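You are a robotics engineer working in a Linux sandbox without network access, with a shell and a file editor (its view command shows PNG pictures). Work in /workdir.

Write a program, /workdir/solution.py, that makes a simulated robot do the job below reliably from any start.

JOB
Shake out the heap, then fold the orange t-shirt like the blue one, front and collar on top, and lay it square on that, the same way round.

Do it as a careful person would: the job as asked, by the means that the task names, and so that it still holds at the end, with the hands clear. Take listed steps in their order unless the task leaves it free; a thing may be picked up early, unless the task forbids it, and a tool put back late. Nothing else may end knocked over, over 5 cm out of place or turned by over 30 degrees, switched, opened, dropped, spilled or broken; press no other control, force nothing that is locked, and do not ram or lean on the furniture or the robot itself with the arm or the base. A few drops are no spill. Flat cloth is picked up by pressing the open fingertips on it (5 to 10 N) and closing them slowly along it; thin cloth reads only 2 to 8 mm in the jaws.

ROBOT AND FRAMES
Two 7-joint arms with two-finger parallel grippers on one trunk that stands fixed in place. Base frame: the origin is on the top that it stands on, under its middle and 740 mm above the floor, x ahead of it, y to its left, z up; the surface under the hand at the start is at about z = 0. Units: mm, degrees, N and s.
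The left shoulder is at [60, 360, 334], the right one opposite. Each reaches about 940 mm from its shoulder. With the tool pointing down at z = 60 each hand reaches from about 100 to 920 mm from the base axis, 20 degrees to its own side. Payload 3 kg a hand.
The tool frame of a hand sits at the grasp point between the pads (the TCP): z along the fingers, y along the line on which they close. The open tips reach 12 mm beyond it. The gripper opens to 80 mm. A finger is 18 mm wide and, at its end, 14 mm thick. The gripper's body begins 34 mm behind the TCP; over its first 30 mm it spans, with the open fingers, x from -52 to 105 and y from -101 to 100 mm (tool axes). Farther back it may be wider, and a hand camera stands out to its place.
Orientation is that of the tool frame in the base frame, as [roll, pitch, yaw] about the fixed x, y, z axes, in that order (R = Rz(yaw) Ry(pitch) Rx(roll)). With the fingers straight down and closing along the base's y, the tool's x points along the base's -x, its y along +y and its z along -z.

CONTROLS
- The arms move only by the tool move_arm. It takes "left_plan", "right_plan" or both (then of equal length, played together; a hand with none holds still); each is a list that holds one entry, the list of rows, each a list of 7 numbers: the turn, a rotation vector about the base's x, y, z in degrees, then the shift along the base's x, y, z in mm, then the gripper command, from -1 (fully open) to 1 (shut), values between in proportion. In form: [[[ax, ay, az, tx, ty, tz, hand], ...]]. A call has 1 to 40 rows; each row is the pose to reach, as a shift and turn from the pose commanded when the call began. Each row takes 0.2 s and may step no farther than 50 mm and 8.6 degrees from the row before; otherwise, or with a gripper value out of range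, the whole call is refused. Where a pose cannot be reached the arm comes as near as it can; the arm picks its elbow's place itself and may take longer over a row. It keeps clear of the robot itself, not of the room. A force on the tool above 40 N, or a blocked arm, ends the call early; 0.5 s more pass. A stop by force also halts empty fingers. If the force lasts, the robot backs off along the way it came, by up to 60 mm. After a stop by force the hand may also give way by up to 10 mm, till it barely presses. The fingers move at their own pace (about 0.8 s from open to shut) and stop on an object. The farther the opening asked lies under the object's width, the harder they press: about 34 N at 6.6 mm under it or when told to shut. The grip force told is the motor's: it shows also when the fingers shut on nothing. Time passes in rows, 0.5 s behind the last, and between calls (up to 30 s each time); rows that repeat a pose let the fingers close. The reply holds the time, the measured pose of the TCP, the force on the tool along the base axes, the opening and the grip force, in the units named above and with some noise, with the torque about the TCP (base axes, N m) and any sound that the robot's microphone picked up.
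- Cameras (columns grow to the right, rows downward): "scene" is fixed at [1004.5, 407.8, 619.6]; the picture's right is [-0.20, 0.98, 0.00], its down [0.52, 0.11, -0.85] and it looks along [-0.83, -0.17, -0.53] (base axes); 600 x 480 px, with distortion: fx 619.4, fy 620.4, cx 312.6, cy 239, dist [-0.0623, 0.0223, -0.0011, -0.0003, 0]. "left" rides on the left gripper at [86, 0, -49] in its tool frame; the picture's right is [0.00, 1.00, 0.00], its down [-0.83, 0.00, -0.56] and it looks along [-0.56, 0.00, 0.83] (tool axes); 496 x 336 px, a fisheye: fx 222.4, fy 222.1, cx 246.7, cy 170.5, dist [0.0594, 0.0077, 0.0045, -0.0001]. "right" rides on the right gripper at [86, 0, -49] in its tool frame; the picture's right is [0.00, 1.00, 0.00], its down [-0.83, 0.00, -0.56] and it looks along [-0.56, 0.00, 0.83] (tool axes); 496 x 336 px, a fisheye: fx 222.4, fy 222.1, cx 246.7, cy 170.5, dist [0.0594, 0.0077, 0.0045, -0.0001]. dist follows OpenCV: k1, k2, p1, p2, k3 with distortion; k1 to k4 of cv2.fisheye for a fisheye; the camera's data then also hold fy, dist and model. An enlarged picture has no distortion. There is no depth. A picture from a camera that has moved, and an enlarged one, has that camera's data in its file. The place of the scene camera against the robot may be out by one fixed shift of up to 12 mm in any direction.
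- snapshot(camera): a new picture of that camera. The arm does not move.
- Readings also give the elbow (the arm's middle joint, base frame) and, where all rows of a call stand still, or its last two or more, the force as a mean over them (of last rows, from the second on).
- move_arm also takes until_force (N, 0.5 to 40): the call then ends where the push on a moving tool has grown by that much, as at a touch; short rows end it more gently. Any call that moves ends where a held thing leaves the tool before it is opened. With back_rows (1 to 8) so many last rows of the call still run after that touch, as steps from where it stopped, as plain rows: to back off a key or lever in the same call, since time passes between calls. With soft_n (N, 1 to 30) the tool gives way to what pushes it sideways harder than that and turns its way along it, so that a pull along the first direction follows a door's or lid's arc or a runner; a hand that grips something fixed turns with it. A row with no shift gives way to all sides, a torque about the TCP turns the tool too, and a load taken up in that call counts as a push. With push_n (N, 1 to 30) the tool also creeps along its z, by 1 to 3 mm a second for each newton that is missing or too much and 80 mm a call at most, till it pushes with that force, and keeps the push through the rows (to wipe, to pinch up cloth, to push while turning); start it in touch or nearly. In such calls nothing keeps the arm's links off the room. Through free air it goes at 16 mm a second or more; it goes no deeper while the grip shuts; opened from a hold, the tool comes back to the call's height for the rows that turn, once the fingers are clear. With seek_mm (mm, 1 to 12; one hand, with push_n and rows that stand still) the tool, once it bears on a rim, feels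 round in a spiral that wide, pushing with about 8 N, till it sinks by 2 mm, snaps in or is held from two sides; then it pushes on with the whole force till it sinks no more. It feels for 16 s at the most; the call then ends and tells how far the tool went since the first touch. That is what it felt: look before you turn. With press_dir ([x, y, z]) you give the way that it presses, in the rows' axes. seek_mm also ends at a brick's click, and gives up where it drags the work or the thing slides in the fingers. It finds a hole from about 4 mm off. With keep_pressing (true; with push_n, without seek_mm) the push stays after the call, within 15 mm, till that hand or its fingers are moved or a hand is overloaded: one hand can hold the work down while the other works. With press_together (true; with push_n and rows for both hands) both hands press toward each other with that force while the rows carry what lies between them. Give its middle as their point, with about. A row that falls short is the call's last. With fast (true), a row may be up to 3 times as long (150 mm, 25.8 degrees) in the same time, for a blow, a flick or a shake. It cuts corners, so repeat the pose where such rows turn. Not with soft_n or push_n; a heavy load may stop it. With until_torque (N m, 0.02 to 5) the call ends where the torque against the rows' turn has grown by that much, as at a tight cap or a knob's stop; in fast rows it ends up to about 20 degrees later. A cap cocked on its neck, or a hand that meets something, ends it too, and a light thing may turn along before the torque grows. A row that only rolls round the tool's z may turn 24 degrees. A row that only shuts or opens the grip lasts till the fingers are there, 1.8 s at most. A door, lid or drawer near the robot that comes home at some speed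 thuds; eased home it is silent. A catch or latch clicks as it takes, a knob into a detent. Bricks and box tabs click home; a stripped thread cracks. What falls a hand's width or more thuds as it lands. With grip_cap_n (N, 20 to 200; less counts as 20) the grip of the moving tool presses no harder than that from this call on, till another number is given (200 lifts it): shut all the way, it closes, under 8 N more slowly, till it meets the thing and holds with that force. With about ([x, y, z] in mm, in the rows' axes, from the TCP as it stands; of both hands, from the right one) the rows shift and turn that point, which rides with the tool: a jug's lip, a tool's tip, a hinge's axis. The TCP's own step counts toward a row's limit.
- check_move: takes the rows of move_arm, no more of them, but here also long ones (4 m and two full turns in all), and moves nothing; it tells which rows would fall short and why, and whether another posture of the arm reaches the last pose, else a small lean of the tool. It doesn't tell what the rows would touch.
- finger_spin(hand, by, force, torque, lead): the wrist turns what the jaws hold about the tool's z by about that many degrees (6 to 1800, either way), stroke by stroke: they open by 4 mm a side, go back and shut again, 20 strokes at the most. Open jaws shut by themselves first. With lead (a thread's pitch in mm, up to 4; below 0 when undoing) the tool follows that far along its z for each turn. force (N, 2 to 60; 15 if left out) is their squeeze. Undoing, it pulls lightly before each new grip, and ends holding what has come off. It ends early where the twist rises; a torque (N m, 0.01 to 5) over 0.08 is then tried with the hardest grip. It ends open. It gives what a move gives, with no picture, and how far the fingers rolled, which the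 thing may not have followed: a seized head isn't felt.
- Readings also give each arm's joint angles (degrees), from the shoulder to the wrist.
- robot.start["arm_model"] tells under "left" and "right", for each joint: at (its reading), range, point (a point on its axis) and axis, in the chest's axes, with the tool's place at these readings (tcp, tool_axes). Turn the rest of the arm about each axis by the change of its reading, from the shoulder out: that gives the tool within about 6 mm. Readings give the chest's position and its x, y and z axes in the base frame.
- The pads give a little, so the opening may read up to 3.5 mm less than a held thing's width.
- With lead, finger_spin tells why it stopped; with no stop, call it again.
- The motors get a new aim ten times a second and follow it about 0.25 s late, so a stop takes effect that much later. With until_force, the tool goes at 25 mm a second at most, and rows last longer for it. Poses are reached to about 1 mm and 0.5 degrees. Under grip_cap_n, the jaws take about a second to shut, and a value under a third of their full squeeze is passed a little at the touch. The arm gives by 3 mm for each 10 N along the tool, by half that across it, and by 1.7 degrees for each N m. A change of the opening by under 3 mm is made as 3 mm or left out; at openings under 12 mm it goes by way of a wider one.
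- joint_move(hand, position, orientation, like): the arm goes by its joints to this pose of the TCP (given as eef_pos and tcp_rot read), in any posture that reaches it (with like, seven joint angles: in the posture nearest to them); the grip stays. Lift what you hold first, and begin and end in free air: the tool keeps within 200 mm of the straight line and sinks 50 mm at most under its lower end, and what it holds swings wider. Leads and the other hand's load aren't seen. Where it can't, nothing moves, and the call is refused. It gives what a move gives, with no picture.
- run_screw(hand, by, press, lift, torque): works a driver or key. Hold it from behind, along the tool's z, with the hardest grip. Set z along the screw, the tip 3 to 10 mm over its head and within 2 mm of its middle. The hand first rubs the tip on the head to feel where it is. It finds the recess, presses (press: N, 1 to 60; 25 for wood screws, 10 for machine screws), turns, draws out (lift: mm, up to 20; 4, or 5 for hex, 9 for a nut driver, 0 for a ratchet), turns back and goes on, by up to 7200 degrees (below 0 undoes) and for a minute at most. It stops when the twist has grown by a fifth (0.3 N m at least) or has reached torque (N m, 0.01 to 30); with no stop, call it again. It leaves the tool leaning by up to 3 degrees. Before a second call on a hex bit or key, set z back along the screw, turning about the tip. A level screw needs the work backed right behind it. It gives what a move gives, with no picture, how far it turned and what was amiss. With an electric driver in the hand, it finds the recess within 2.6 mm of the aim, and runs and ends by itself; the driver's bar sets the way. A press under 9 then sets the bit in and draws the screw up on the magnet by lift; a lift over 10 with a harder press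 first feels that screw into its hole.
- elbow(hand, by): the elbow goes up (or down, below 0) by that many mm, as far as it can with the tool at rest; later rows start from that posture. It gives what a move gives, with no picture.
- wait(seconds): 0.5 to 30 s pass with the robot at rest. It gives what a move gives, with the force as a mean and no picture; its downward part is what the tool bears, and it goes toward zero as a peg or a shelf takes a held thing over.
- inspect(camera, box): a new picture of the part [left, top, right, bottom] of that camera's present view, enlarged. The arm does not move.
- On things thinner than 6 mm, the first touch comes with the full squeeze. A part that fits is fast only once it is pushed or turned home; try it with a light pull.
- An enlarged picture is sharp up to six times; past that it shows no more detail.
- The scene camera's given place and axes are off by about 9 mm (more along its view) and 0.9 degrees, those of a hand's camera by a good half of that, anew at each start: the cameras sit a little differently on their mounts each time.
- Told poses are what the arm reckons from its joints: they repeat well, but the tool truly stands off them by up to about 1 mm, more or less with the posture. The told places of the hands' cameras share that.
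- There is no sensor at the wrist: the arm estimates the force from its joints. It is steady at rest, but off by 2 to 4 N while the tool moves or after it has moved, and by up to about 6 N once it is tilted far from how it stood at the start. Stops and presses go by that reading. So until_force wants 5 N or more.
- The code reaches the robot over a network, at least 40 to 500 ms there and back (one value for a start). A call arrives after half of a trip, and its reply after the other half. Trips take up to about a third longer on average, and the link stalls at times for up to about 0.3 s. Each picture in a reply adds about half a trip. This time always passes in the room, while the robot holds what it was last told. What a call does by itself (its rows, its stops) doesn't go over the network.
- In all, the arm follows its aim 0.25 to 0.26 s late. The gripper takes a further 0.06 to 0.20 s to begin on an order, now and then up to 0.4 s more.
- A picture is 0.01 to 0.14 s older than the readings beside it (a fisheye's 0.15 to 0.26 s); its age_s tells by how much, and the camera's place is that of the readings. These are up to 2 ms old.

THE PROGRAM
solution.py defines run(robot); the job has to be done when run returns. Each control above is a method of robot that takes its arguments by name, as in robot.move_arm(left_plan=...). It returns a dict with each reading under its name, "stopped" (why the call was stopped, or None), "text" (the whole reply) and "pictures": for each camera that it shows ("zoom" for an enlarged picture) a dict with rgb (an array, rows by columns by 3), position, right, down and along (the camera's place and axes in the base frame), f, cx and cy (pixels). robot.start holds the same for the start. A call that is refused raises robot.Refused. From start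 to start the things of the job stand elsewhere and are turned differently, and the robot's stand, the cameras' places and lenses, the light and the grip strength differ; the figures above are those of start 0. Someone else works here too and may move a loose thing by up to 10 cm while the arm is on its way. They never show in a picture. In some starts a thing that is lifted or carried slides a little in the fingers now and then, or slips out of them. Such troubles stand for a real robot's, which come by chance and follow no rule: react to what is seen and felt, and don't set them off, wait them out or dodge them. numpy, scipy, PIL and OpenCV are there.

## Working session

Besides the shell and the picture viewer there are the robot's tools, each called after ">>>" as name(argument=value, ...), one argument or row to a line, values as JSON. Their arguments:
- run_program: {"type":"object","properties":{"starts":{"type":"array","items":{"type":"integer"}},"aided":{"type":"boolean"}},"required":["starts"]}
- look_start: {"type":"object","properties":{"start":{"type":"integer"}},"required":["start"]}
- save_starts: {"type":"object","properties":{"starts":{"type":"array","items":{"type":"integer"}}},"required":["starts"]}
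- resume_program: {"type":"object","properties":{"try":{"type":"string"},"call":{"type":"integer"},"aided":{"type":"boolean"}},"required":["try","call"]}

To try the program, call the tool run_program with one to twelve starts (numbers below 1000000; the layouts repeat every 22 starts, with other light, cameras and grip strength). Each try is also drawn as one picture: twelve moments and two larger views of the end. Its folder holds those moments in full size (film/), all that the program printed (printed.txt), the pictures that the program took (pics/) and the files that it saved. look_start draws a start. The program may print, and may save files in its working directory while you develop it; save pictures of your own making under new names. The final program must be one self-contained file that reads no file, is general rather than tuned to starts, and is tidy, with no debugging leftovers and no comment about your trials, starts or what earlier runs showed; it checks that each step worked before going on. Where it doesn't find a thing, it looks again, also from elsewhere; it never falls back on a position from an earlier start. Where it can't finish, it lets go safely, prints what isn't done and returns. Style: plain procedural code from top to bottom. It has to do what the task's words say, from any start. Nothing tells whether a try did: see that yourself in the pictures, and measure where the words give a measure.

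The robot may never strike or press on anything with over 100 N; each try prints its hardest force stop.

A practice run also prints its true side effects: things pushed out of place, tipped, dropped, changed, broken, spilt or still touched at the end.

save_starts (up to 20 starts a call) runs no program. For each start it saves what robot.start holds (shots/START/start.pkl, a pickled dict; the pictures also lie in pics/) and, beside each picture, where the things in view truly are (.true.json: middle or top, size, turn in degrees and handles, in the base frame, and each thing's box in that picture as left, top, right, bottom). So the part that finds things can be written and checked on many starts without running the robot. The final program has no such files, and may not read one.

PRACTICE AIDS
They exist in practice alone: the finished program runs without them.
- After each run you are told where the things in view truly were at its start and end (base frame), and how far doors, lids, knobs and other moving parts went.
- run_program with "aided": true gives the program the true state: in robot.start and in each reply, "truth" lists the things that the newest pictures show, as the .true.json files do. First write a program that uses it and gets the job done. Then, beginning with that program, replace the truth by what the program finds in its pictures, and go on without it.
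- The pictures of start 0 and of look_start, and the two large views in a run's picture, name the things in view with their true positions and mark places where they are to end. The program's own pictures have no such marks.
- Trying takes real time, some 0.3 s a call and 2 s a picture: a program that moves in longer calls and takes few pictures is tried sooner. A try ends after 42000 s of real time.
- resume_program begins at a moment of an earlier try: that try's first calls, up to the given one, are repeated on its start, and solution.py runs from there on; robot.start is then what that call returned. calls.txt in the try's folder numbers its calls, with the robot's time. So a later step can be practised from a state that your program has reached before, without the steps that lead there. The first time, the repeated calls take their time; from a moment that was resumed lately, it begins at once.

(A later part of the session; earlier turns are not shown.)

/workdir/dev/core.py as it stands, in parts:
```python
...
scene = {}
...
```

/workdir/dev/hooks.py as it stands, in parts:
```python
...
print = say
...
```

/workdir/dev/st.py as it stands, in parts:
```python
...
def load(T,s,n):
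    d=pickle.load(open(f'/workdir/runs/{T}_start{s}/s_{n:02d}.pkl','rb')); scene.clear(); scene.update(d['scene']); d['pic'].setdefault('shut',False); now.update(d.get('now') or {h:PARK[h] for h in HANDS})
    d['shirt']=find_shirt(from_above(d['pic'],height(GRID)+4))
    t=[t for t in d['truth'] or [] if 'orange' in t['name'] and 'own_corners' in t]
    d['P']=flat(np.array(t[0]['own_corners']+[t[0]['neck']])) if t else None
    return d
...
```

>>> run_program(
  starts=[1188,1190,1191,1192,1193,1195,1196,1197,1200,1202,1199,1205],
  aided=true,
)

```text
start 1188: the program ran to its end; ended at 289 s after 139 calls; force stops 0; side effects: none; picture: runs/060_start1188/film.png
truly, at the start (base frame, mm): orange t-shirt middle [400.0, 246.0, 33.0], its own corners (two of the hem, then the upper outer ends) [[334.0, 166.0, 3.0], [413.0, 207.0, 1.0], [496.0, 218.0, 4.0], [322.0, 308.0, 1.0]], the middle of its top edge [459.0, 328.0, 11.0], 23% lying open; folded blue t-shirt middle [537.0, -4.0, 30.0], turned 136.0 degrees; folded yellow t-shirt middle [536.0, -12.0, 10.0], turned 133.0 degrees
truly, at the end (base frame, mm): orange t-shirt middle [547.0, 2.0, 54.0], its own corners (two of the hem, then the upper outer ends) [[570.0, -107.0, 41.0], [472.0, 12.0, 43.0], [512.0, -19.0, 62.0], [519.0, -52.0, 49.0]], the middle of its top edge [449.0, -74.0, 36.0], 34% lying open; folded blue t-shirt middle [537.0, -4.0, 30.0], turned 136.0 degrees

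start 1190: the program ran to its end; ended at 301 s after 147 calls; force stops 0; side effects: none; picture: runs/060_start1190/film.png
truly, at the start (base frame, mm): orange t-shirt middle [556.0, -365.0, 33.0], its own corners (two of the hem, then the upper outer ends) [[458.0, -330.0, 3.0], [523.0, -391.0, 1.0], [562.0, -465.0, 4.0], [587.0, -270.0, 1.0]], the middle of its top edge [653.0, -393.0, 11.0], 23% lying open; folded blue t-shirt middle [311.0, -499.0, 30.0], turned 44.0 degrees; folded yellow t-shirt middle [303.0, -498.0, 10.0], turned 41.0 degrees
truly, at the end (base frame, mm): orange t-shirt middle [310.0, -478.0, 60.0], its own corners (two of the hem, then the upper outer ends) [[226.0, -471.0, 45.0], [263.0, -402.0, 52.0], [293.0, -475.0, 75.0], [269.0, -416.0, 60.0]], the middle of its top edge [260.0, -399.0, 62.0], 24% lying open; folded blue t-shirt middle [311.0, -499.0, 30.0], turned 44.0 degrees

start 1191: the program ran to its end; ended at 454 s after 218 calls; force stops 0; side effects: none; picture: runs/060_start1191/film.png
truly, at the start (base frame, mm): orange t-shirt middle [188.0, 156.0, 33.0], its own corners (two of the hem, then the upper outer ends) [[152.0, 58.0, 3.0], [213.0, 123.0, 1.0], [288.0, 161.0, 4.0], [93.0, 189.0, 1.0]], the middle of its top edge [216.0, 253.0, 11.0], 23% lying open; folded blue t-shirt middle [394.0, 12.0, 30.0], turned 151.0 degrees; folded yellow t-shirt middle [398.0, 2.0, 10.0], turned 148.0 degrees
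truly, at the end (base frame, mm): orange t-shirt middle [380.0, -9.0, 49.0], its own corners (two of the hem, then the upper outer ends) [[481.0, 66.0, 69.0], [430.0, 144.0, 4.0], [335.0, -73.0, 54.0], [387.0, -44.0, 49.0]], the middle of its top edge [275.0, -89.0, 4.0], 38% lying open; folded blue t-shirt middle [394.0, 12.0, 30.0], turned 151.0 degrees

start 1192: the program ran to its end; ended at 309 s after 140 calls; force stops 0; side effects: none; picture: runs/060_start1192/film.png
truly, at the start (base frame, mm): orange t-shirt middle [446.0, 289.0, 33.0], its own corners (two of the hem, then the upper outer ends) [[402.0, 195.0, 3.0], [469.0, 254.0, 1.0], [546.0, 286.0, 4.0], [354.0, 329.0, 1.0]], the middle of its top edge [483.0, 383.0, 11.0], 23% lying open; folded blue t-shirt middle [629.0, 104.0, 30.0], turned 130.0 degrees; folded yellow t-shirt middle [628.0, 97.0, 10.0], turned 128.0 degrees
truly, at the end (base frame, mm): orange t-shirt middle [651.0, 112.0, 56.0], its own corners (two of the hem, then the upper outer ends) [[629.0, 48.0, 50.0], [544.0, 121.0, 50.0], [638.0, 54.0, 63.0], [596.0, 88.0, 61.0]], the middle of its top edge [595.0, 28.0, 44.0], 28% lying open; folded blue t-shirt middle [629.0, 104.0, 30.0], turned 131.0 degrees

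start 1193: the program ran to its end; ended at 264 s after 124 calls; force stops 0; side effects: none; picture: runs/060_start1193/film.png
truly, at the start (base frame, mm): orange t-shirt middle [339.0, 199.0, 33.0], its own corners (two of the hem, then the upper outer ends) [[306.0, 101.0, 3.0], [365.0, 168.0, 1.0], [438.0, 208.0, 4.0], [243.0, 228.0, 1.0]], the middle of its top edge [363.0, 297.0, 11.0], 23% lying open; folded blue t-shirt middle [514.0, -11.0, 30.0], turned 128.0 degrees; folded yellow t-shirt middle [514.0, -18.0, 10.0], turned 126.0 degrees
truly, at the end (base frame, mm): orange t-shirt middle [534.0, 2.0, 57.0], its own corners (two of the hem, then the upper outer ends) [[488.0, -49.0, 46.0], [463.0, -4.0, 54.0], [537.0, -25.0, 67.0], [467.0, -28.0, 42.0]], the middle of its top edge [437.0, -60.0, 43.0], 27% lying open; folded blue t-shirt middle [525.0, -9.0, 30.0], turned 129.0 degrees

start 1195: the program ran to its end; ended at 275 s after 139 calls; force stops 0; side effects: none; picture: runs/060_start1195/film.png
truly, at the start (base frame, mm): orange t-shirt middle [332.0, 256.0, 33.0], its own corners (two of the hem, then the upper outer ends) [[314.0, 154.0, 3.0], [362.0, 228.0, 1.0], [429.0, 280.0, 4.0], [232.0, 271.0, 1.0]], the middle of its top edge [341.0, 357.0, 11.0], 23% lying open; folded blue t-shirt middle [431.0, -2.0, 30.0], turned 134.0 degrees; folded yellow t-shirt middle [431.0, -10.0, 10.0], turned 131.0 degrees
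truly, at the end (base frame, mm): orange t-shirt middle [421.0, -7.0, 52.0], its own corners (two of the hem, then the upper outer ends) [[453.0, -102.0, 43.0], [349.0, 28.0, 43.0], [320.0, -41.0, 32.0], [401.0, -60.0, 42.0]], the middle of its top edge [345.0, -83.0, 17.0], 36% lying open; folded blue t-shirt middle [432.0, -3.0, 30.0], turned 133.0 degrees

start 1196: the program ran to its end; ended at 480 s after 210 calls; force stops 0; side effects: none; picture: runs/060_start1196/film.png
truly, at the start (base frame, mm): orange t-shirt middle [369.0, 369.0, 33.0], its own corners (two of the hem, then the upper outer ends) [[306.0, 287.0, 3.0], [384.0, 330.0, 1.0], [466.0, 344.0, 4.0], [289.0, 429.0, 1.0]], the middle of its top edge [426.0, 453.0, 11.0], 23% lying open; folded blue t-shirt middle [547.0, 167.0, 30.0], turned 141.0 degrees; folded yellow t-shirt middle [549.0, 157.0, 10.0], turned 138.0 degrees
truly, at the end (base frame, mm): orange t-shirt middle [558.0, 193.0, 54.0], its own corners (two of the hem, then the upper outer ends) [[640.0, 137.0, 38.0], [485.0, 194.0, 42.0], [504.0, 133.0, 43.0], [532.0, 124.0, 46.0]], the middle of its top edge [455.0, 109.0, 29.0], 34% lying open; folded blue t-shirt middle [555.0, 173.0, 30.0], turned 141.0 degrees

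start 1197: the program ran to its end; ended at 469 s after 212 calls; force stops 0; side effects: none; picture: runs/060_start1197/film.png
truly, at the start (base frame, mm): orange t-shirt middle [316.0, 286.0, 33.0], its own corners (two of the hem, then the upper outer ends) [[266.0, 194.0, 3.0], [336.0, 249.0, 1.0], [416.0, 276.0, 4.0], [227.0, 332.0, 1.0]], the middle of its top edge [358.0, 377.0, 11.0], 23% lying open; folded blue t-shirt middle [419.0, 40.0, 30.0], turned 118.0 degrees; folded yellow t-shirt middle [419.0, 35.0, 10.0], turned 115.0 degrees
truly, at the end (base frame, mm): orange t-shirt middle [411.0, 42.0, 51.0], its own corners (two of the hem, then the upper outer ends) [[414.0, -33.0, 45.0], [356.0, 55.0, 52.0], [308.0, 46.0, 38.0], [358.0, -27.0, 42.0]], the middle of its top edge [310.0, -3.0, 11.0], 38% lying open; folded blue t-shirt middle [420.0, 40.0, 30.0], turned 118.0 degrees

start 1200: the program ran to its end; ended at 319 s after 142 calls; force stops 0; side effects: none; picture: runs/060_start1200/film.png
truly, at the start (base frame, mm): orange t-shirt middle [284.0, 292.0, 33.0], its own corners (two of the hem, then the upper outer ends) [[217.0, 214.0, 3.0], [296.0, 253.0, 1.0], [380.0, 262.0, 4.0], [207.0, 356.0, 1.0]], the middle of its top edge [345.0, 373.0, 11.0], 23% lying open; folded blue t-shirt middle [415.0, 55.0, 30.0], turned 143.0 degrees; folded yellow t-shirt middle [418.0, 45.0, 10.0], turned 140.0 degrees
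truly, at the end (base frame, mm): orange t-shirt middle [404.0, 55.0, 49.0], its own corners (two of the hem, then the upper outer ends) [[451.0, -48.0, 36.0], [312.0, 89.0, 20.0], [367.0, 9.0, 51.0], [426.0, -60.0, 17.0]], the middle of its top edge [305.0, -14.0, 13.0], 39% lying open; folded blue t-shirt middle [416.0, 55.0, 30.0], turned 143.0 degrees

start 1202: the program ran to its end; ended at 264 s after 134 calls; force stops 0; side effects: none; picture: runs/060_start1202/film.png
truly, at the start (base frame, mm): orange t-shirt middle [321.0, 176.0, 33.0], its own corners (two of the hem, then the upper outer ends) [[246.0, 104.0, 3.0], [329.0, 135.0, 1.0], [413.0, 136.0, 4.0], [250.0, 247.0, 1.0]], the middle of its top edge [389.0, 250.0, 11.0], 23% lying open; folded blue t-shirt middle [488.0, -26.0, 30.0], turned 135.0 degrees; folded yellow t-shirt middle [488.0, -34.0, 10.0], turned 133.0 degrees
truly, at the end (base frame, mm): orange t-shirt middle [481.0, -44.0, 50.0], its own corners (two of the hem, then the upper outer ends) [[490.0, -144.0, 26.0], [397.0, -10.0, 42.0], [418.0, -55.0, 50.0], [456.0, -139.0, 22.0]], the middle of its top edge [388.0, -100.0, 21.0], 37% lying open; folded blue t-shirt middle [487.0, -33.0, 30.0], turned 131.0 degrees

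start 1199: the program ran to its end; ended at 256 s after 124 calls; force stops 0; side effects: none; picture: runs/060_start1199/film.png
truly, at the start (base frame, mm): orange t-shirt middle [414.0, 277.0, 33.0], its own corners (two of the hem, then the upper outer ends) [[357.0, 190.0, 3.0], [431.0, 239.0, 1.0], [513.0, 259.0, 4.0], [330.0, 331.0, 1.0]], the middle of its top edge [464.0, 365.0, 11.0], 23% lying open; folded blue t-shirt middle [605.0, 92.0, 30.0], turned 141.0 degrees; folded yellow t-shirt middle [607.0, 83.0, 10.0], turned 139.0 degrees
truly, at the end (base frame, mm): orange t-shirt middle [603.0, 93.0, 57.0], its own corners (two of the hem, then the upper outer ends) [[608.0, -11.0, 55.0], [539.0, 91.0, 53.0], [604.0, 23.0, 59.0], [546.0, 87.0, 61.0]], the middle of its top edge [547.0, 13.0, 49.0], 28% lying open; folded blue t-shirt middle [605.0, 92.0, 30.0], turned 141.0 degrees

start 1205: the program ran to its end; ended at 292 s after 147 calls; force stops 0; side effects: none; picture: runs/060_start1205/film.png
truly, at the start (base frame, mm): orange t-shirt middle [537.0, -342.0, 33.0], its own corners (two of the hem, then the upper outer ends) [[450.0, -286.0, 3.0], [499.0, -360.0, 1.0], [520.0, -441.0, 4.0], [590.0, -257.0, 1.0]], the middle of its top edge [625.0, -391.0, 11.0], 23% lying open; folded blue t-shirt middle [363.0, -539.0, 30.0], turned 47.0 degrees; folded yellow t-shirt middle [354.0, -538.0, 10.0], turned 44.0 degrees
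truly, at the end (base frame, mm): orange t-shirt middle [348.0, -538.0, 57.0], its own corners (two of the hem, then the upper outer ends) [[284.0, -486.0, 45.0], [370.0, -434.0, 47.0], [333.0, -490.0, 64.0], [266.0, -473.0, 45.0]], the middle of its top edge [300.0, -457.0, 60.0], 28% lying open; folded blue t-shirt middle [363.0, -539.0, 30.0], turned 47.0 degrees
```

```bash
cd /workdir && cat fold.py && for d in runs/060_*; do echo "== $d"; grep -E "folded|broken|Not done|lies folded|^end|time limit|Trace|NOROOM" $d/log.txt | cut -c1-200; done; python3 fold.py 060 1188,1190,1192,1193 300
```

```text
# fold.py <try> [starts] [size]: per fold attempt: hem lay, strip, half, hang, result
from lib0 import *
import sys,glob,re,os
T=sys.argv[1]; S=sys.argv[2].split(',') if len(sys.argv)>2 and sys.argv[2] else None; N=int(sys.argv[3]) if len(sys.argv)>3 else 270
ims=[]
def tile(f,tag,crop=0):
    o=np.zeros((N,N,3),'u1')
    if f and os.path.exists(f):
        i=np.array(Image.open(f).convert('RGB'))
        if crop: i=i[crop:-crop,crop:-crop]
        k=N/max(i.shape[:2]); i=cv2.resize(i,None,fx=k,fy=k,interpolation=cv2.INTER_AREA if k<1 else cv2.INTER_CUBIC); o[:i.shape[0],:i.shape[1]]=i[:N,:N]
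    ims.append(cv2.putText(o,tag,(3,14),0,.5,(255,255,0),1))
for d in sorted(glob.glob(f'runs/{T}_*')):
    s=d.split('start')[-1]
    if S and s not in S: continue
    L=[(int(a),b) for a,b in re.findall(r'^L(\d+) .*step=(\w+)',open(d+'/log.txt').read(),re.M)]
    k=0
    for j,(n,st) in enumerate(L):
        if st=='half' and L[j-1][1]!='half':
            h=max([m for m,t in L[:j] if t=='hem']+[1])
            tile(f'{d}/v_{h:02d}.png',f'{s} L{h}',40); tile(f'{d}/v_{h+1:02d}.png',f'L{h+1}',50); tile(f'{d}/v_{n-1:02d}.png',f'L{n-1}',50); tile(f'{d}/v_{n:02d}.png',f'L{n}',100)
            ok=j+1<len(L) and L[j+1][1]=='folded'
            x=sorted(glob.glob(f'{d}/x_*hang.png')); tile(x[k] if ok and len(x)>k else None,'hang'); k+=ok
            tile(f'{d}/z_{n+1:02d}.png' if ok else None,f'L{n+1}')
grid(ims,6)
== runs/060_start1188
L10 t=287 c=138 real=2303 step=folded mid (540,-3) area 38 print 3275 whole True held []
   folded NO size (222,196) fill 0.88 jut [7, 7, 4, 2] at (-3,6)@-2 9
time limit
end t=287 c=139 real=2304
== runs/060_start1190
L10 t=273 c=132 real=2028 step=folded mid (494,-41) area 32 print 5125 whole True held []
   folded NO size (199,192) fill 0.85 jut [5, 18, 2, 5] at (205,-440)@46 534
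   folded NO size (187,184) fill 0.8 jut [6, 15, 5, 12] at (16,-9)@-1 17
time limit
end t=299 c=147 real=2246
== runs/060_start1191
step broken off: the left hand holds no cloth
step broken off: the left hand holds no cloth
L14 t=453 c=217 real=2943 step=folded mid (385,5) area 43 print 3906 whole True held []
   folded NO size (271,188) fill 0.84 jut [4, 2, 13, 25] at (10,2)@176 205
time limit
end t=453 c=218 real=2944
== runs/060_start1192
L10 t=307 c=139 real=2211 step=folded mid (645,109) area 31 print 3800 whole True held []
   folded NO size (199,191) fill 0.81 jut [9, 8, 5, 21] at (-19,0)@10 34
time limit
end t=307 c=140 real=2212
== runs/060_start1193
L9 t=262 c=123 real=2075 step=folded mid (522,-8) area 31 print 4150 whole True held []
   folded OK size (213,169) fill 0.87 jut [6, 13, 2, 4] at (-5,0)@-5 12
The orange t-shirt lies folded on the blue one.
end t=262 c=124 real=2076
== runs/060_start1195
L10 t=273 c=138 real=2162 step=folded mid (420,-8) area 41 print 3456 whole True held []
   folded NO size (223,216) fill 0.85 jut [10, 11, 1, 12] at (8,-5)@-4 15
time limit
end t=273 c=139 real=2162
== runs/060_start1196
step broken off: stopped in row 10 (right hand): the arm was blocked (forearm on something outside); the commanded pose is now the measured one
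L16 t=477 c=209 real=3140 step=folded mid (550,183) area 38 print 2312 whole True held []
   folded NO size (243,194) fill 0.82 jut [11, 22, 12, 2] at (-9,-2)@-6 18
time limit
end t=477 c=210 real=3141
== runs/060_start1197
L17 t=467 c=211 real=3281 step=folded mid (410,40) area 42 print 4238 whole True held []
   folded NO size (228,219) fill 0.85 jut [14, 9, 2, 16] at (6,-5)@-3 11
time limit
end t=467 c=212 real=3281
== runs/060_start1199
L9 t=254 c=123 real=1920 step=folded mid (603,89) area 32 print 3462 whole True held []
   folded NO size (201,194) fill 0.82 jut [7, 10, 1, 15] at (-0,-0)@3 6
time limit
end t=254 c=124 real=1921
== runs/060_start1200
L10 t=316 c=141 real=2443 step=folded mid (404,52) area 44 print 3988 whole True held []
   folded NO size (231,231) fill 0.83 jut [13, 4, 23, 12] at (2,-8)@11 27
time limit
end t=316 c=142 real=2444
== runs/060_start1202
L10 t=263 c=133 real=2090 step=folded mid (482,-44) area 42 print 4206 whole True held []
   folded NO size (218,231) fill 0.84 jut [10, 18, 3, 2] at (8,17)@-7 29
time limit
end t=263 c=134 real=2091
== runs/060_start1205
L10 t=267 c=132 real=2039 step=folded mid (525,-38) area 34 print 4544 whole True held []
   folded NO size (207,202) fill 0.81 jut [8, 1, 10, 26] at (222,-479)@60 603
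   folded NO size (196,212) fill 0.75 jut [8, 31, 15, 6] at (16,22)@-29 78
time limit
end t=291 c=147 real=2234
```

View /tmp/m.png

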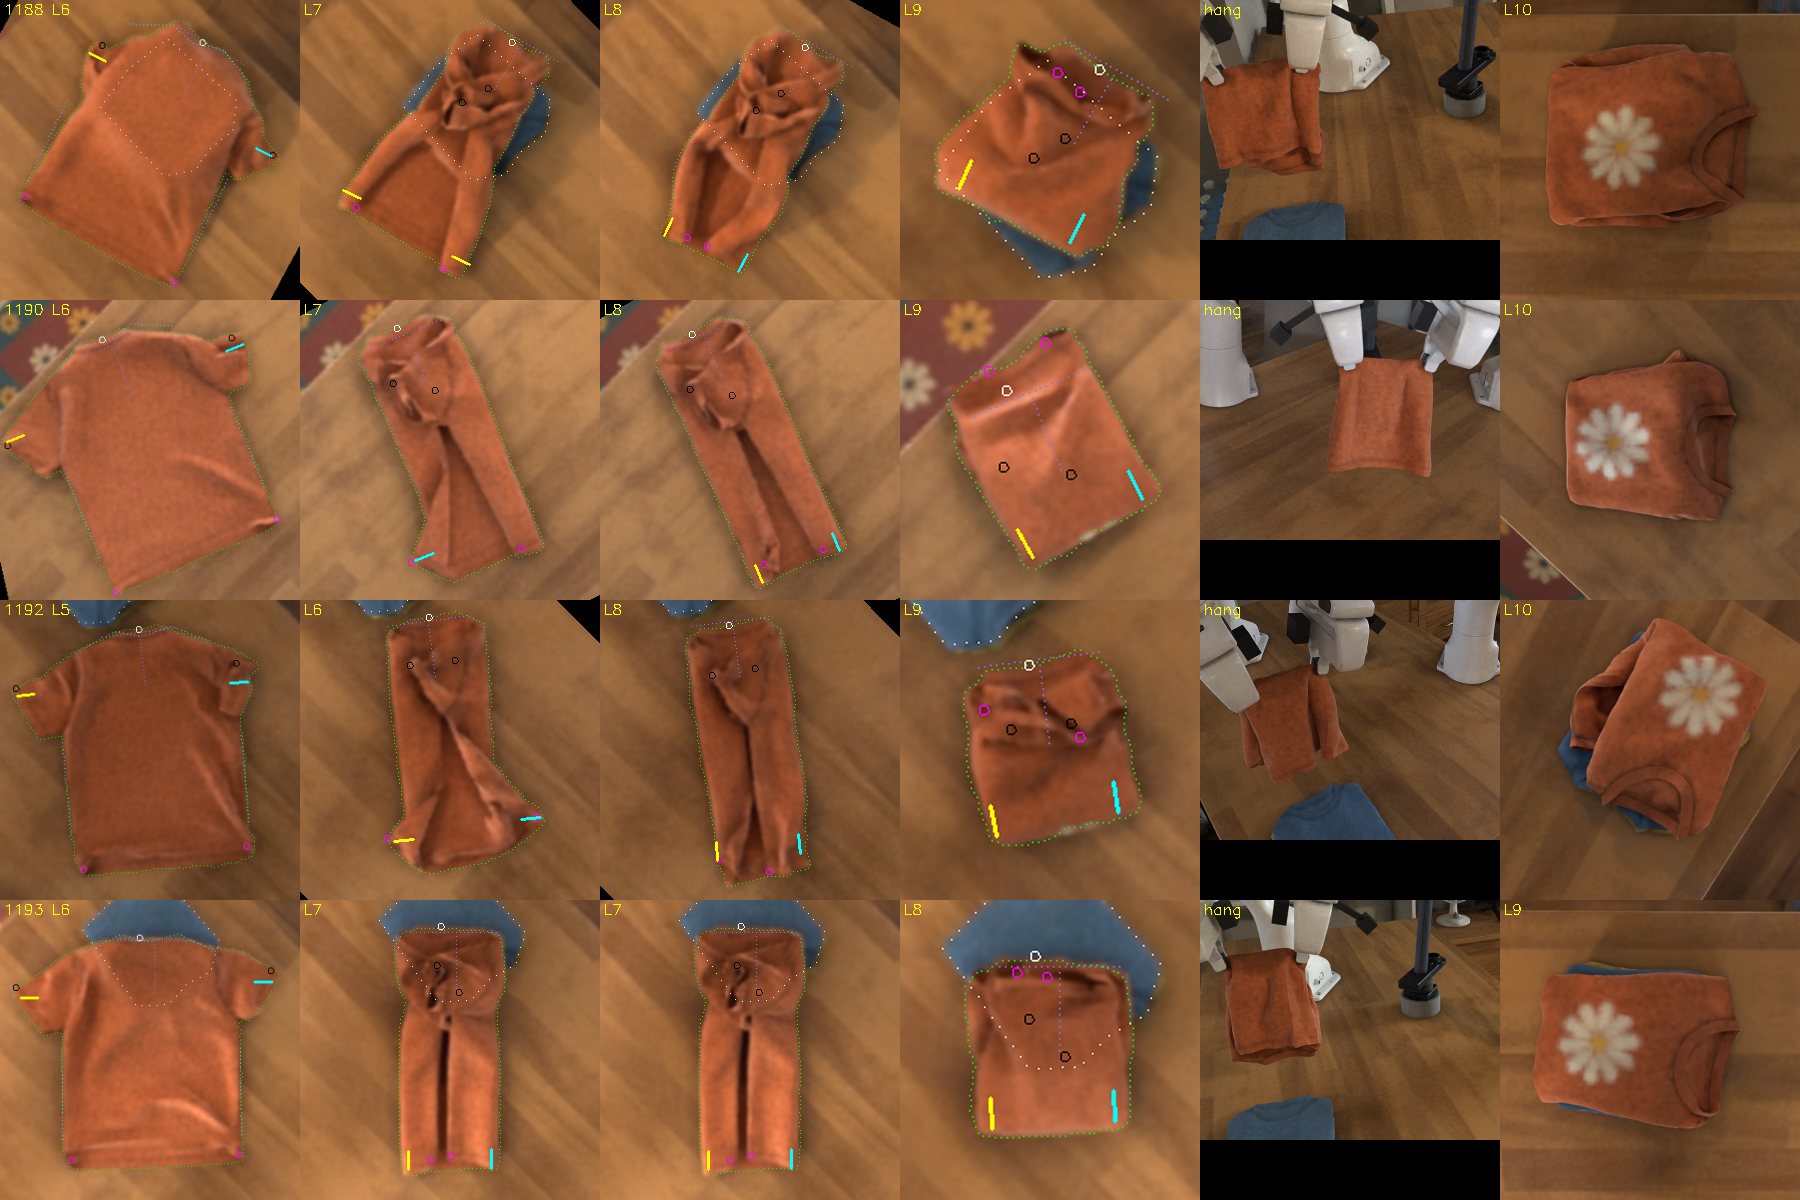

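```bash
cd /workdir && python3 fold.py 060 1195,1197,1200,1202 300 && cp /tmp/m.png /tmp/m1.png && python3 fold.py 060 1191,1196,1199,1205 300
```

```text
(no output)
```

View /tmp/m1.png

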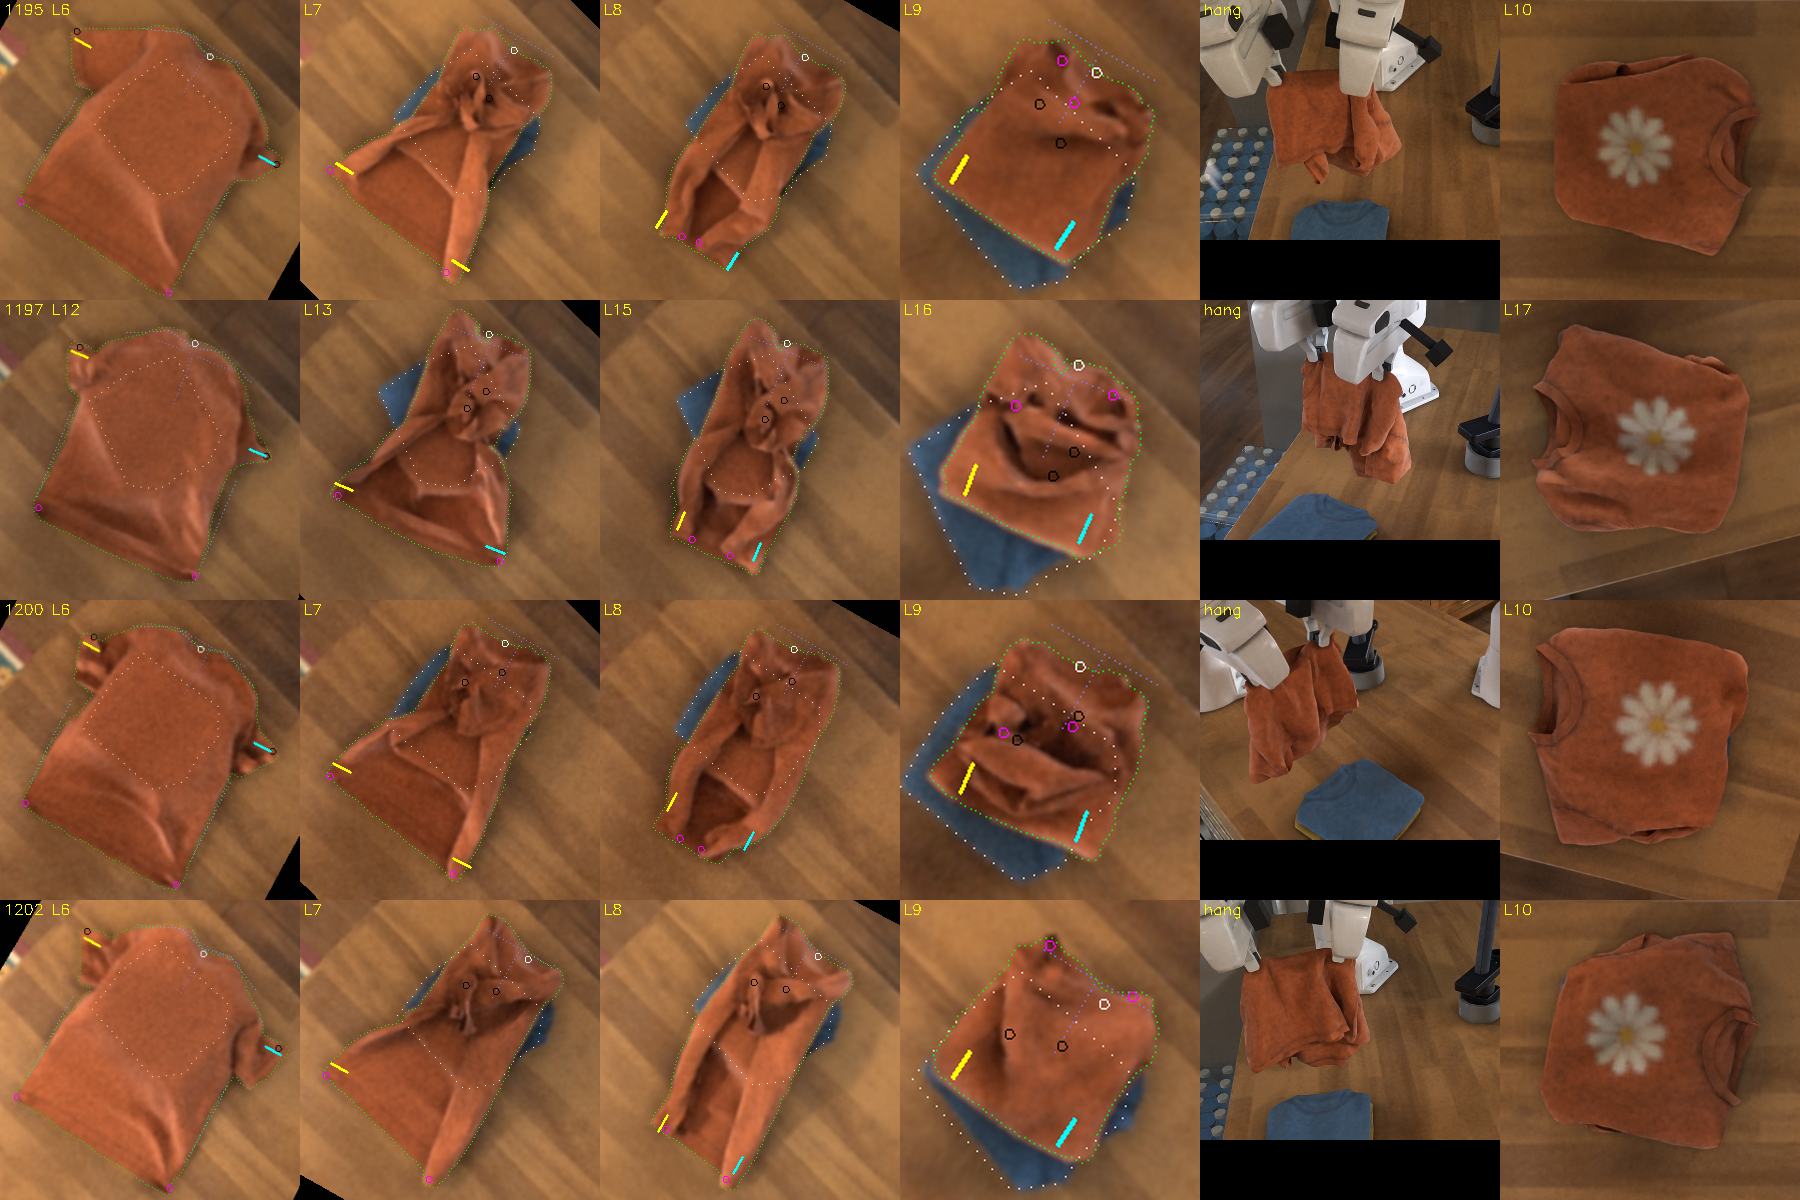

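View /tmp/m.png

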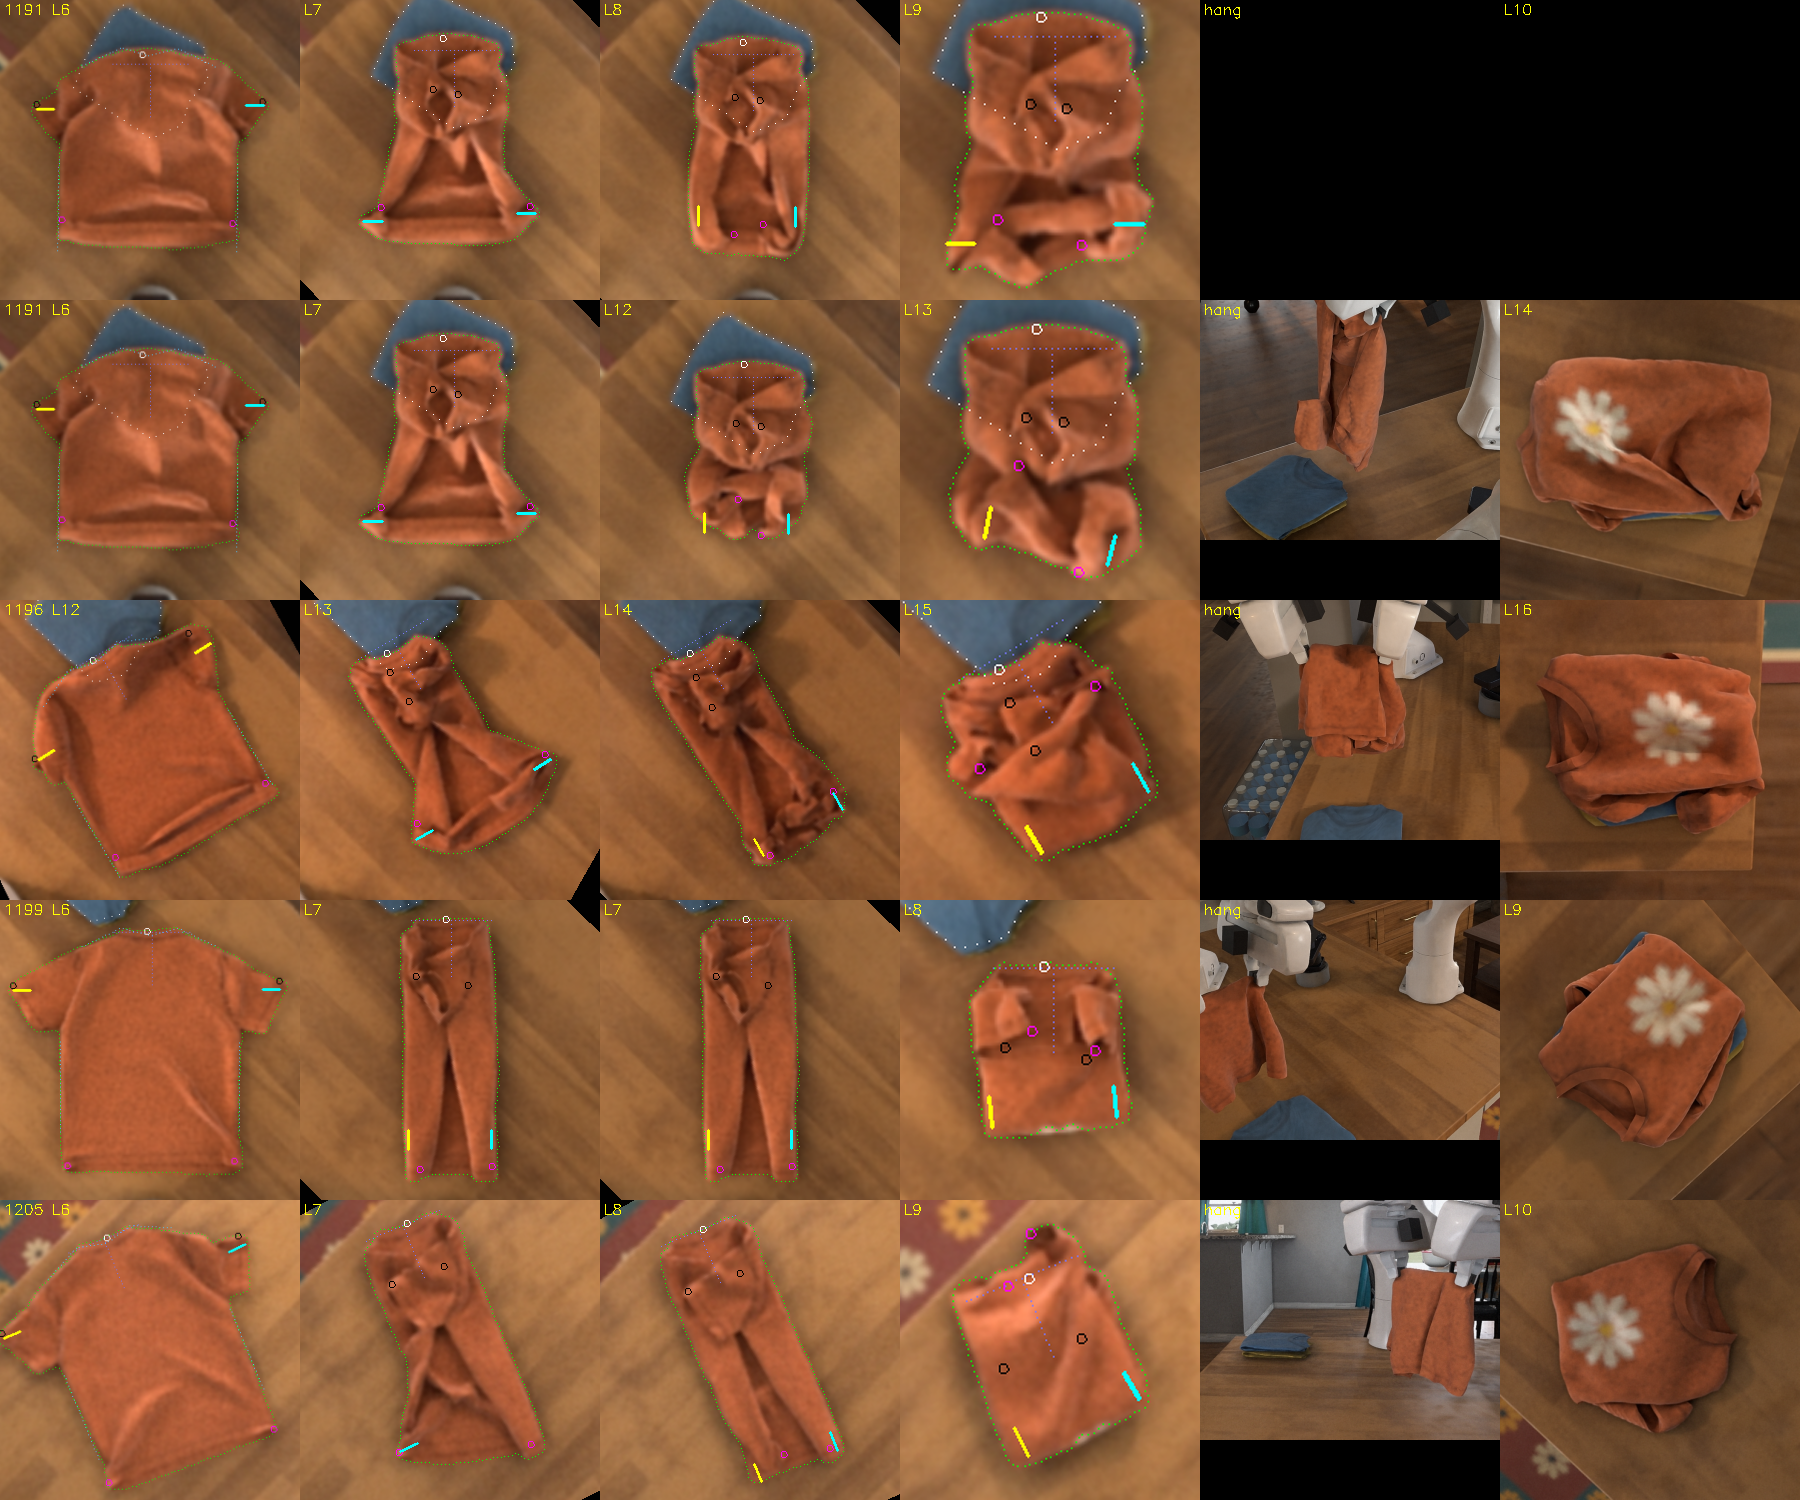

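```bash
cd /workdir
cp -r dev/parts dev/parts_f2; cat dev/st.py; ls shots | head -40; grep -h "   true" runs/060_*/log.txt | cut -c1-420
cat > /tmp/g.py <<'EOF'
exec(open('/workdir/dev/st.py').read())
SC=pickle.load(open('/workdir/dev/scenes_all.pkl','rb'))
for L in sorted(SC):
    scene.update(SC[L]); n,d=scene['table']
    cs=[np.linalg.solve([[n[i].real,n[i].imag],[n[i-1].real,n[i-1].imag]],[d[i],d[i-1]]).round() for i in range(4)]
    print(L,np.round(scene['pile'][0]),round(np.angle(scene['pile'][1],deg=True)),'apex',max(cs,key=lambda c:c[0]),'edges',(d-(scene['pile'][0]/n).real).round())
EOF
python3 /tmp/g.py
```

```text
# helpers to replay perception on saved looks
import pickle,sys,glob,re,numpy as np,cv2
src=open('/workdir/dev/core.py').read().replace("    return np.min(np.broadcast_arrays(*margins), 0)","    now['m']=(list(poses),np.array(np.broadcast_arrays(*margins))); return np.min(np.broadcast_arrays(*margins), 0)")
exec(src)
def why(j=None):
    hs,m=now['m']; m=m.reshape(len(m),-1) if j is None else m[:,j].reshape(len(m),-1); i,k=np.unravel_index(m.argmin(),m.shape)
    return (["arms"]+[h+x for h in hs for x in ("near","far","twist","wristpole","trunk","pile")])[i]+f"@{k} {m.min():.0f}"
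def load(T,s,n):
    d=pickle.load(open(f'/workdir/runs/{T}_start{s}/s_{n:02d}.pkl','rb')); scene.clear(); scene.update(d['scene']); d['pic'].setdefault('shut',False); now.update(d.get('now') or {h:PARK[h] for h in HANDS})
    d['shirt']=find_shirt(from_above(d['pic'],height(GRID)+4))
    t=[t for t in d['truth'] or [] if 'orange' in t['name'] and 'own_corners' in t]
    d['P']=flat(np.array(t[0]['own_corners']+[t[0]['neck']])) if t else None
    return d
def looks(Ts,steps):
    for T in Ts:
        for f in sorted(glob.glob(f'/workdir/runs/{T}_start*/log.txt')):
            s=f.split('start')[-1].split('/')[0]
            for m in re.finditer(r'^L(\d+) .*step=(\w+)(.*)',open(f).read(),re.M):
                if m[2] in steps: yield T,s,int(m[1]),m[2],m[3]
0
1
10
11
12
13
14
15
16
17
18
19
2
3
4
5
6
7
8
9
   true [[[48, 98, 41], [32, -55, 43], [26, -5, 62], [45, 23, 49], [110, -12, 36], [-13, 5, 54]]] [([[-90, 89, 53], [-105, -88, 45], [108, -62, 51], [92, 90, 39]], 79.0, 0.34)] [([537.0, -4.0, 30.0], 136.0)] (534,-4)@-135
   true [[[52, 77, 12], [48, -83, 2], [17, 8, 26], [49, -40, 2], [96, -15, 2], [-3, -5, 18]]] [([[-91, 61, 17], [-91, -76, 14], [84, -93, 24], [80, 76, 19]], 46.0, 0.28)] [] (314,-495)@133
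   true [[[78, 48, 45], [103, -26, 52], [29, 2, 75], [89, -21, 60], [107, -26, 62], [15, -8, 60]]] [([[-56, 54, 53], [-71, -77, 52], [83, -99, 66], [87, 76, 82]], 97.0, 0.24)] [([311.0, -499.0, 30.0], 44.0)] (314,-495)@133
   true [[[-93, 50, 69], [-135, -33, 4], [100, -9, 54], [49, 22, 49], [144, -53, 4], [22, -1, 49]]] [([[-117, 79, 43], [-122, -73, 39], [118, -87, 10], [136, 57, 29]], 83.0, 0.38)] [([394.0, 12.0, 30.0], 151.0)] (392,10)@-119
   true [[[32, 44, 50], [50, -67, 50], [21, 45, 63], [31, -8, 61], [71, 37, 44], [-26, 9, 56]]] [([[-120, 65, 43], [-105, -71, 49], [56, -72, 42], [52, 98, 63]], 80.0, 0.28)] [([629.0, 104.0, 30.0], 131.0)] (625,102)@-140
   true [[[50, 7, 46], [41, -44, 54], [-3, 19, 67], [53, -23, 42], [96, -18, 43], [-18, -3, 57]]] [([[-107, -72, 56], [82, -77, 45], [86, 78, 50], [-100, 63, 55]], 80.0, 0.27)] [([525.0, -9.0, 30.0], 129.0)] (522,-12)@-140
   true [[[51, 87, 43], [38, -79, 43], [106, -49, 32], [60, 21, 42], [117, -1, 17], [9, -4, 52]]] [([[-103, -55, 53], [89, -128, 18], [130, 43, 39], [-78, 86, 46]], 79.0, 0.36)] [([432.0, -3.0, 30.0], 133.0)] (431,-4)@-137
   true [[[-29, 91, 38], [24, -66, 42], [60, -13, 43], [49, 15, 46], [109, -36, 29], [-21, -8, 54]]] [([[-127, 66, 43], [-119, -63, 56], [95, -105, 38], [91, 55, 52]], 87.0, 0.34)] [([555.0, 173.0, 30.0], 141.0)] (551,171)@-129
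   true [[[37, 64, 45], [49, -41, 52], [96, -55, 38], [84, 33, 42], [116, -10, 11], [6, -5, 51]]] [([[-96, -73, 60], [100, -117, 22], [93, 93, 51], [-85, 91, 58]], 75.0, 0.38)] [([420.0, 40.0, 30.0], 118.0)] (418,40)@-153
   true [[[77, 69, 55], [41, -49, 53], [53, 44, 59], [40, -41, 61], [97, 6, 49], [0, -1, 57]]] [([[-98, 55, 54], [-84, -70, 44], [84, -83, 52], [75, 85, 44]], 84.0, 0.28)] [([605.0, 92.0, 30.0], 141.0)] (603,92)@-129
   true [[[59, 92, 36], [34, -102, 20], [64, -10, 51], [84, 79, 17], [120, -45, 13], [5, -8, 49]]] [([[-85, 80, 46], [-100, -91, 51], [129, -90, 34], [85, 127, 18]], 70.0, 0.39)] [([416.0, 55.0, 30.0], 143.0)] (414,54)@-127
   true [[[69, 87, 26], [52, -75, 42], [66, -27, 50], [92, 61, 22], [118, -13, 21], [11, 6, 50]]] [([[-94, -81, 56], [91, -106, 49], [89, 131, 18], [-75, 83, 46]], 72.0, 0.37)] [([487.0, -33.0, 30.0], 131.0)] (485,-33)@-139
   true [[[70, 24, 1], [34, -85, 9], [54, 15, 27], [31, -37, 13], [97, 29, 2], [-4, 14, 16]]] [([[-76, 101, 21], [-98, -37, 12], [71, -72, 1], [89, 92, 7]], 40.0, 0.29)] [] (364,-531)@137
   true [[[94, 14, 45], [65, -83, 47], [55, -16, 64], [116, 16, 45], [102, -18, 60], [12, 9, 57]]] [([[-97, -35, 51], [47, -101, 50], [101, 100, 52], [-13, 88, 52]], 83.0, 0.28)] [([363.0, -539.0, 30.0], 47.0)] (363,-539)@138
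0 (534-1j) -134 apex [828.  85.] edges [269. 636. 634. 147.]
1 (186-559j) 148 apex [ 757. -232.] edges [634. 784. 141. 173.]
2 (313-495j) 133 apex [ 931. -204.] edges [645. 832. 130. 225.]
3 (393+16j) -119 apex [622.  13.] edges [160. 524. 546. 164.]
4 (626+109j) -140 apex [868. 118.] edges [178. 623. 777. 165.]
5 (513-10j) -142 apex [762.  13.] edges [192. 627. 613. 161.]
6 (512-5j) -124 apex [798.  48.] edges [239. 622. 616. 165.]
7 (431+0j) -137 apex [729.  49.] edges [245. 562. 562. 176.]
8 (543+169j) -129 apex [760. 156.] edges [144. 522. 761. 163.]
9 (420+41j) -153 apex [691.  84.] edges [222. 525. 583. 161.]
10 (581+296j) -96 apex [ 728. -710.] edges [ 147.  249.  651. 1006.]
11 (602+98j) -129 apex [830.  83.] edges [150. 613. 752. 172.]
12 (415+56j) -127 apex [688.  83.] edges [212. 511. 591. 174.]
14 (488-22j) -135 apex [762.  16.] edges [221. 618. 586. 166.]
15 (463+74j) -138 apex [726. 125.] edges [221. 533. 637. 152.]
17 (365-537j) 136 apex [ 925. -204.] edges [633. 898. 139. 155.]
19 (525-6j) -131 apex [761.  15.] edges [181. 633. 623. 153.]
```

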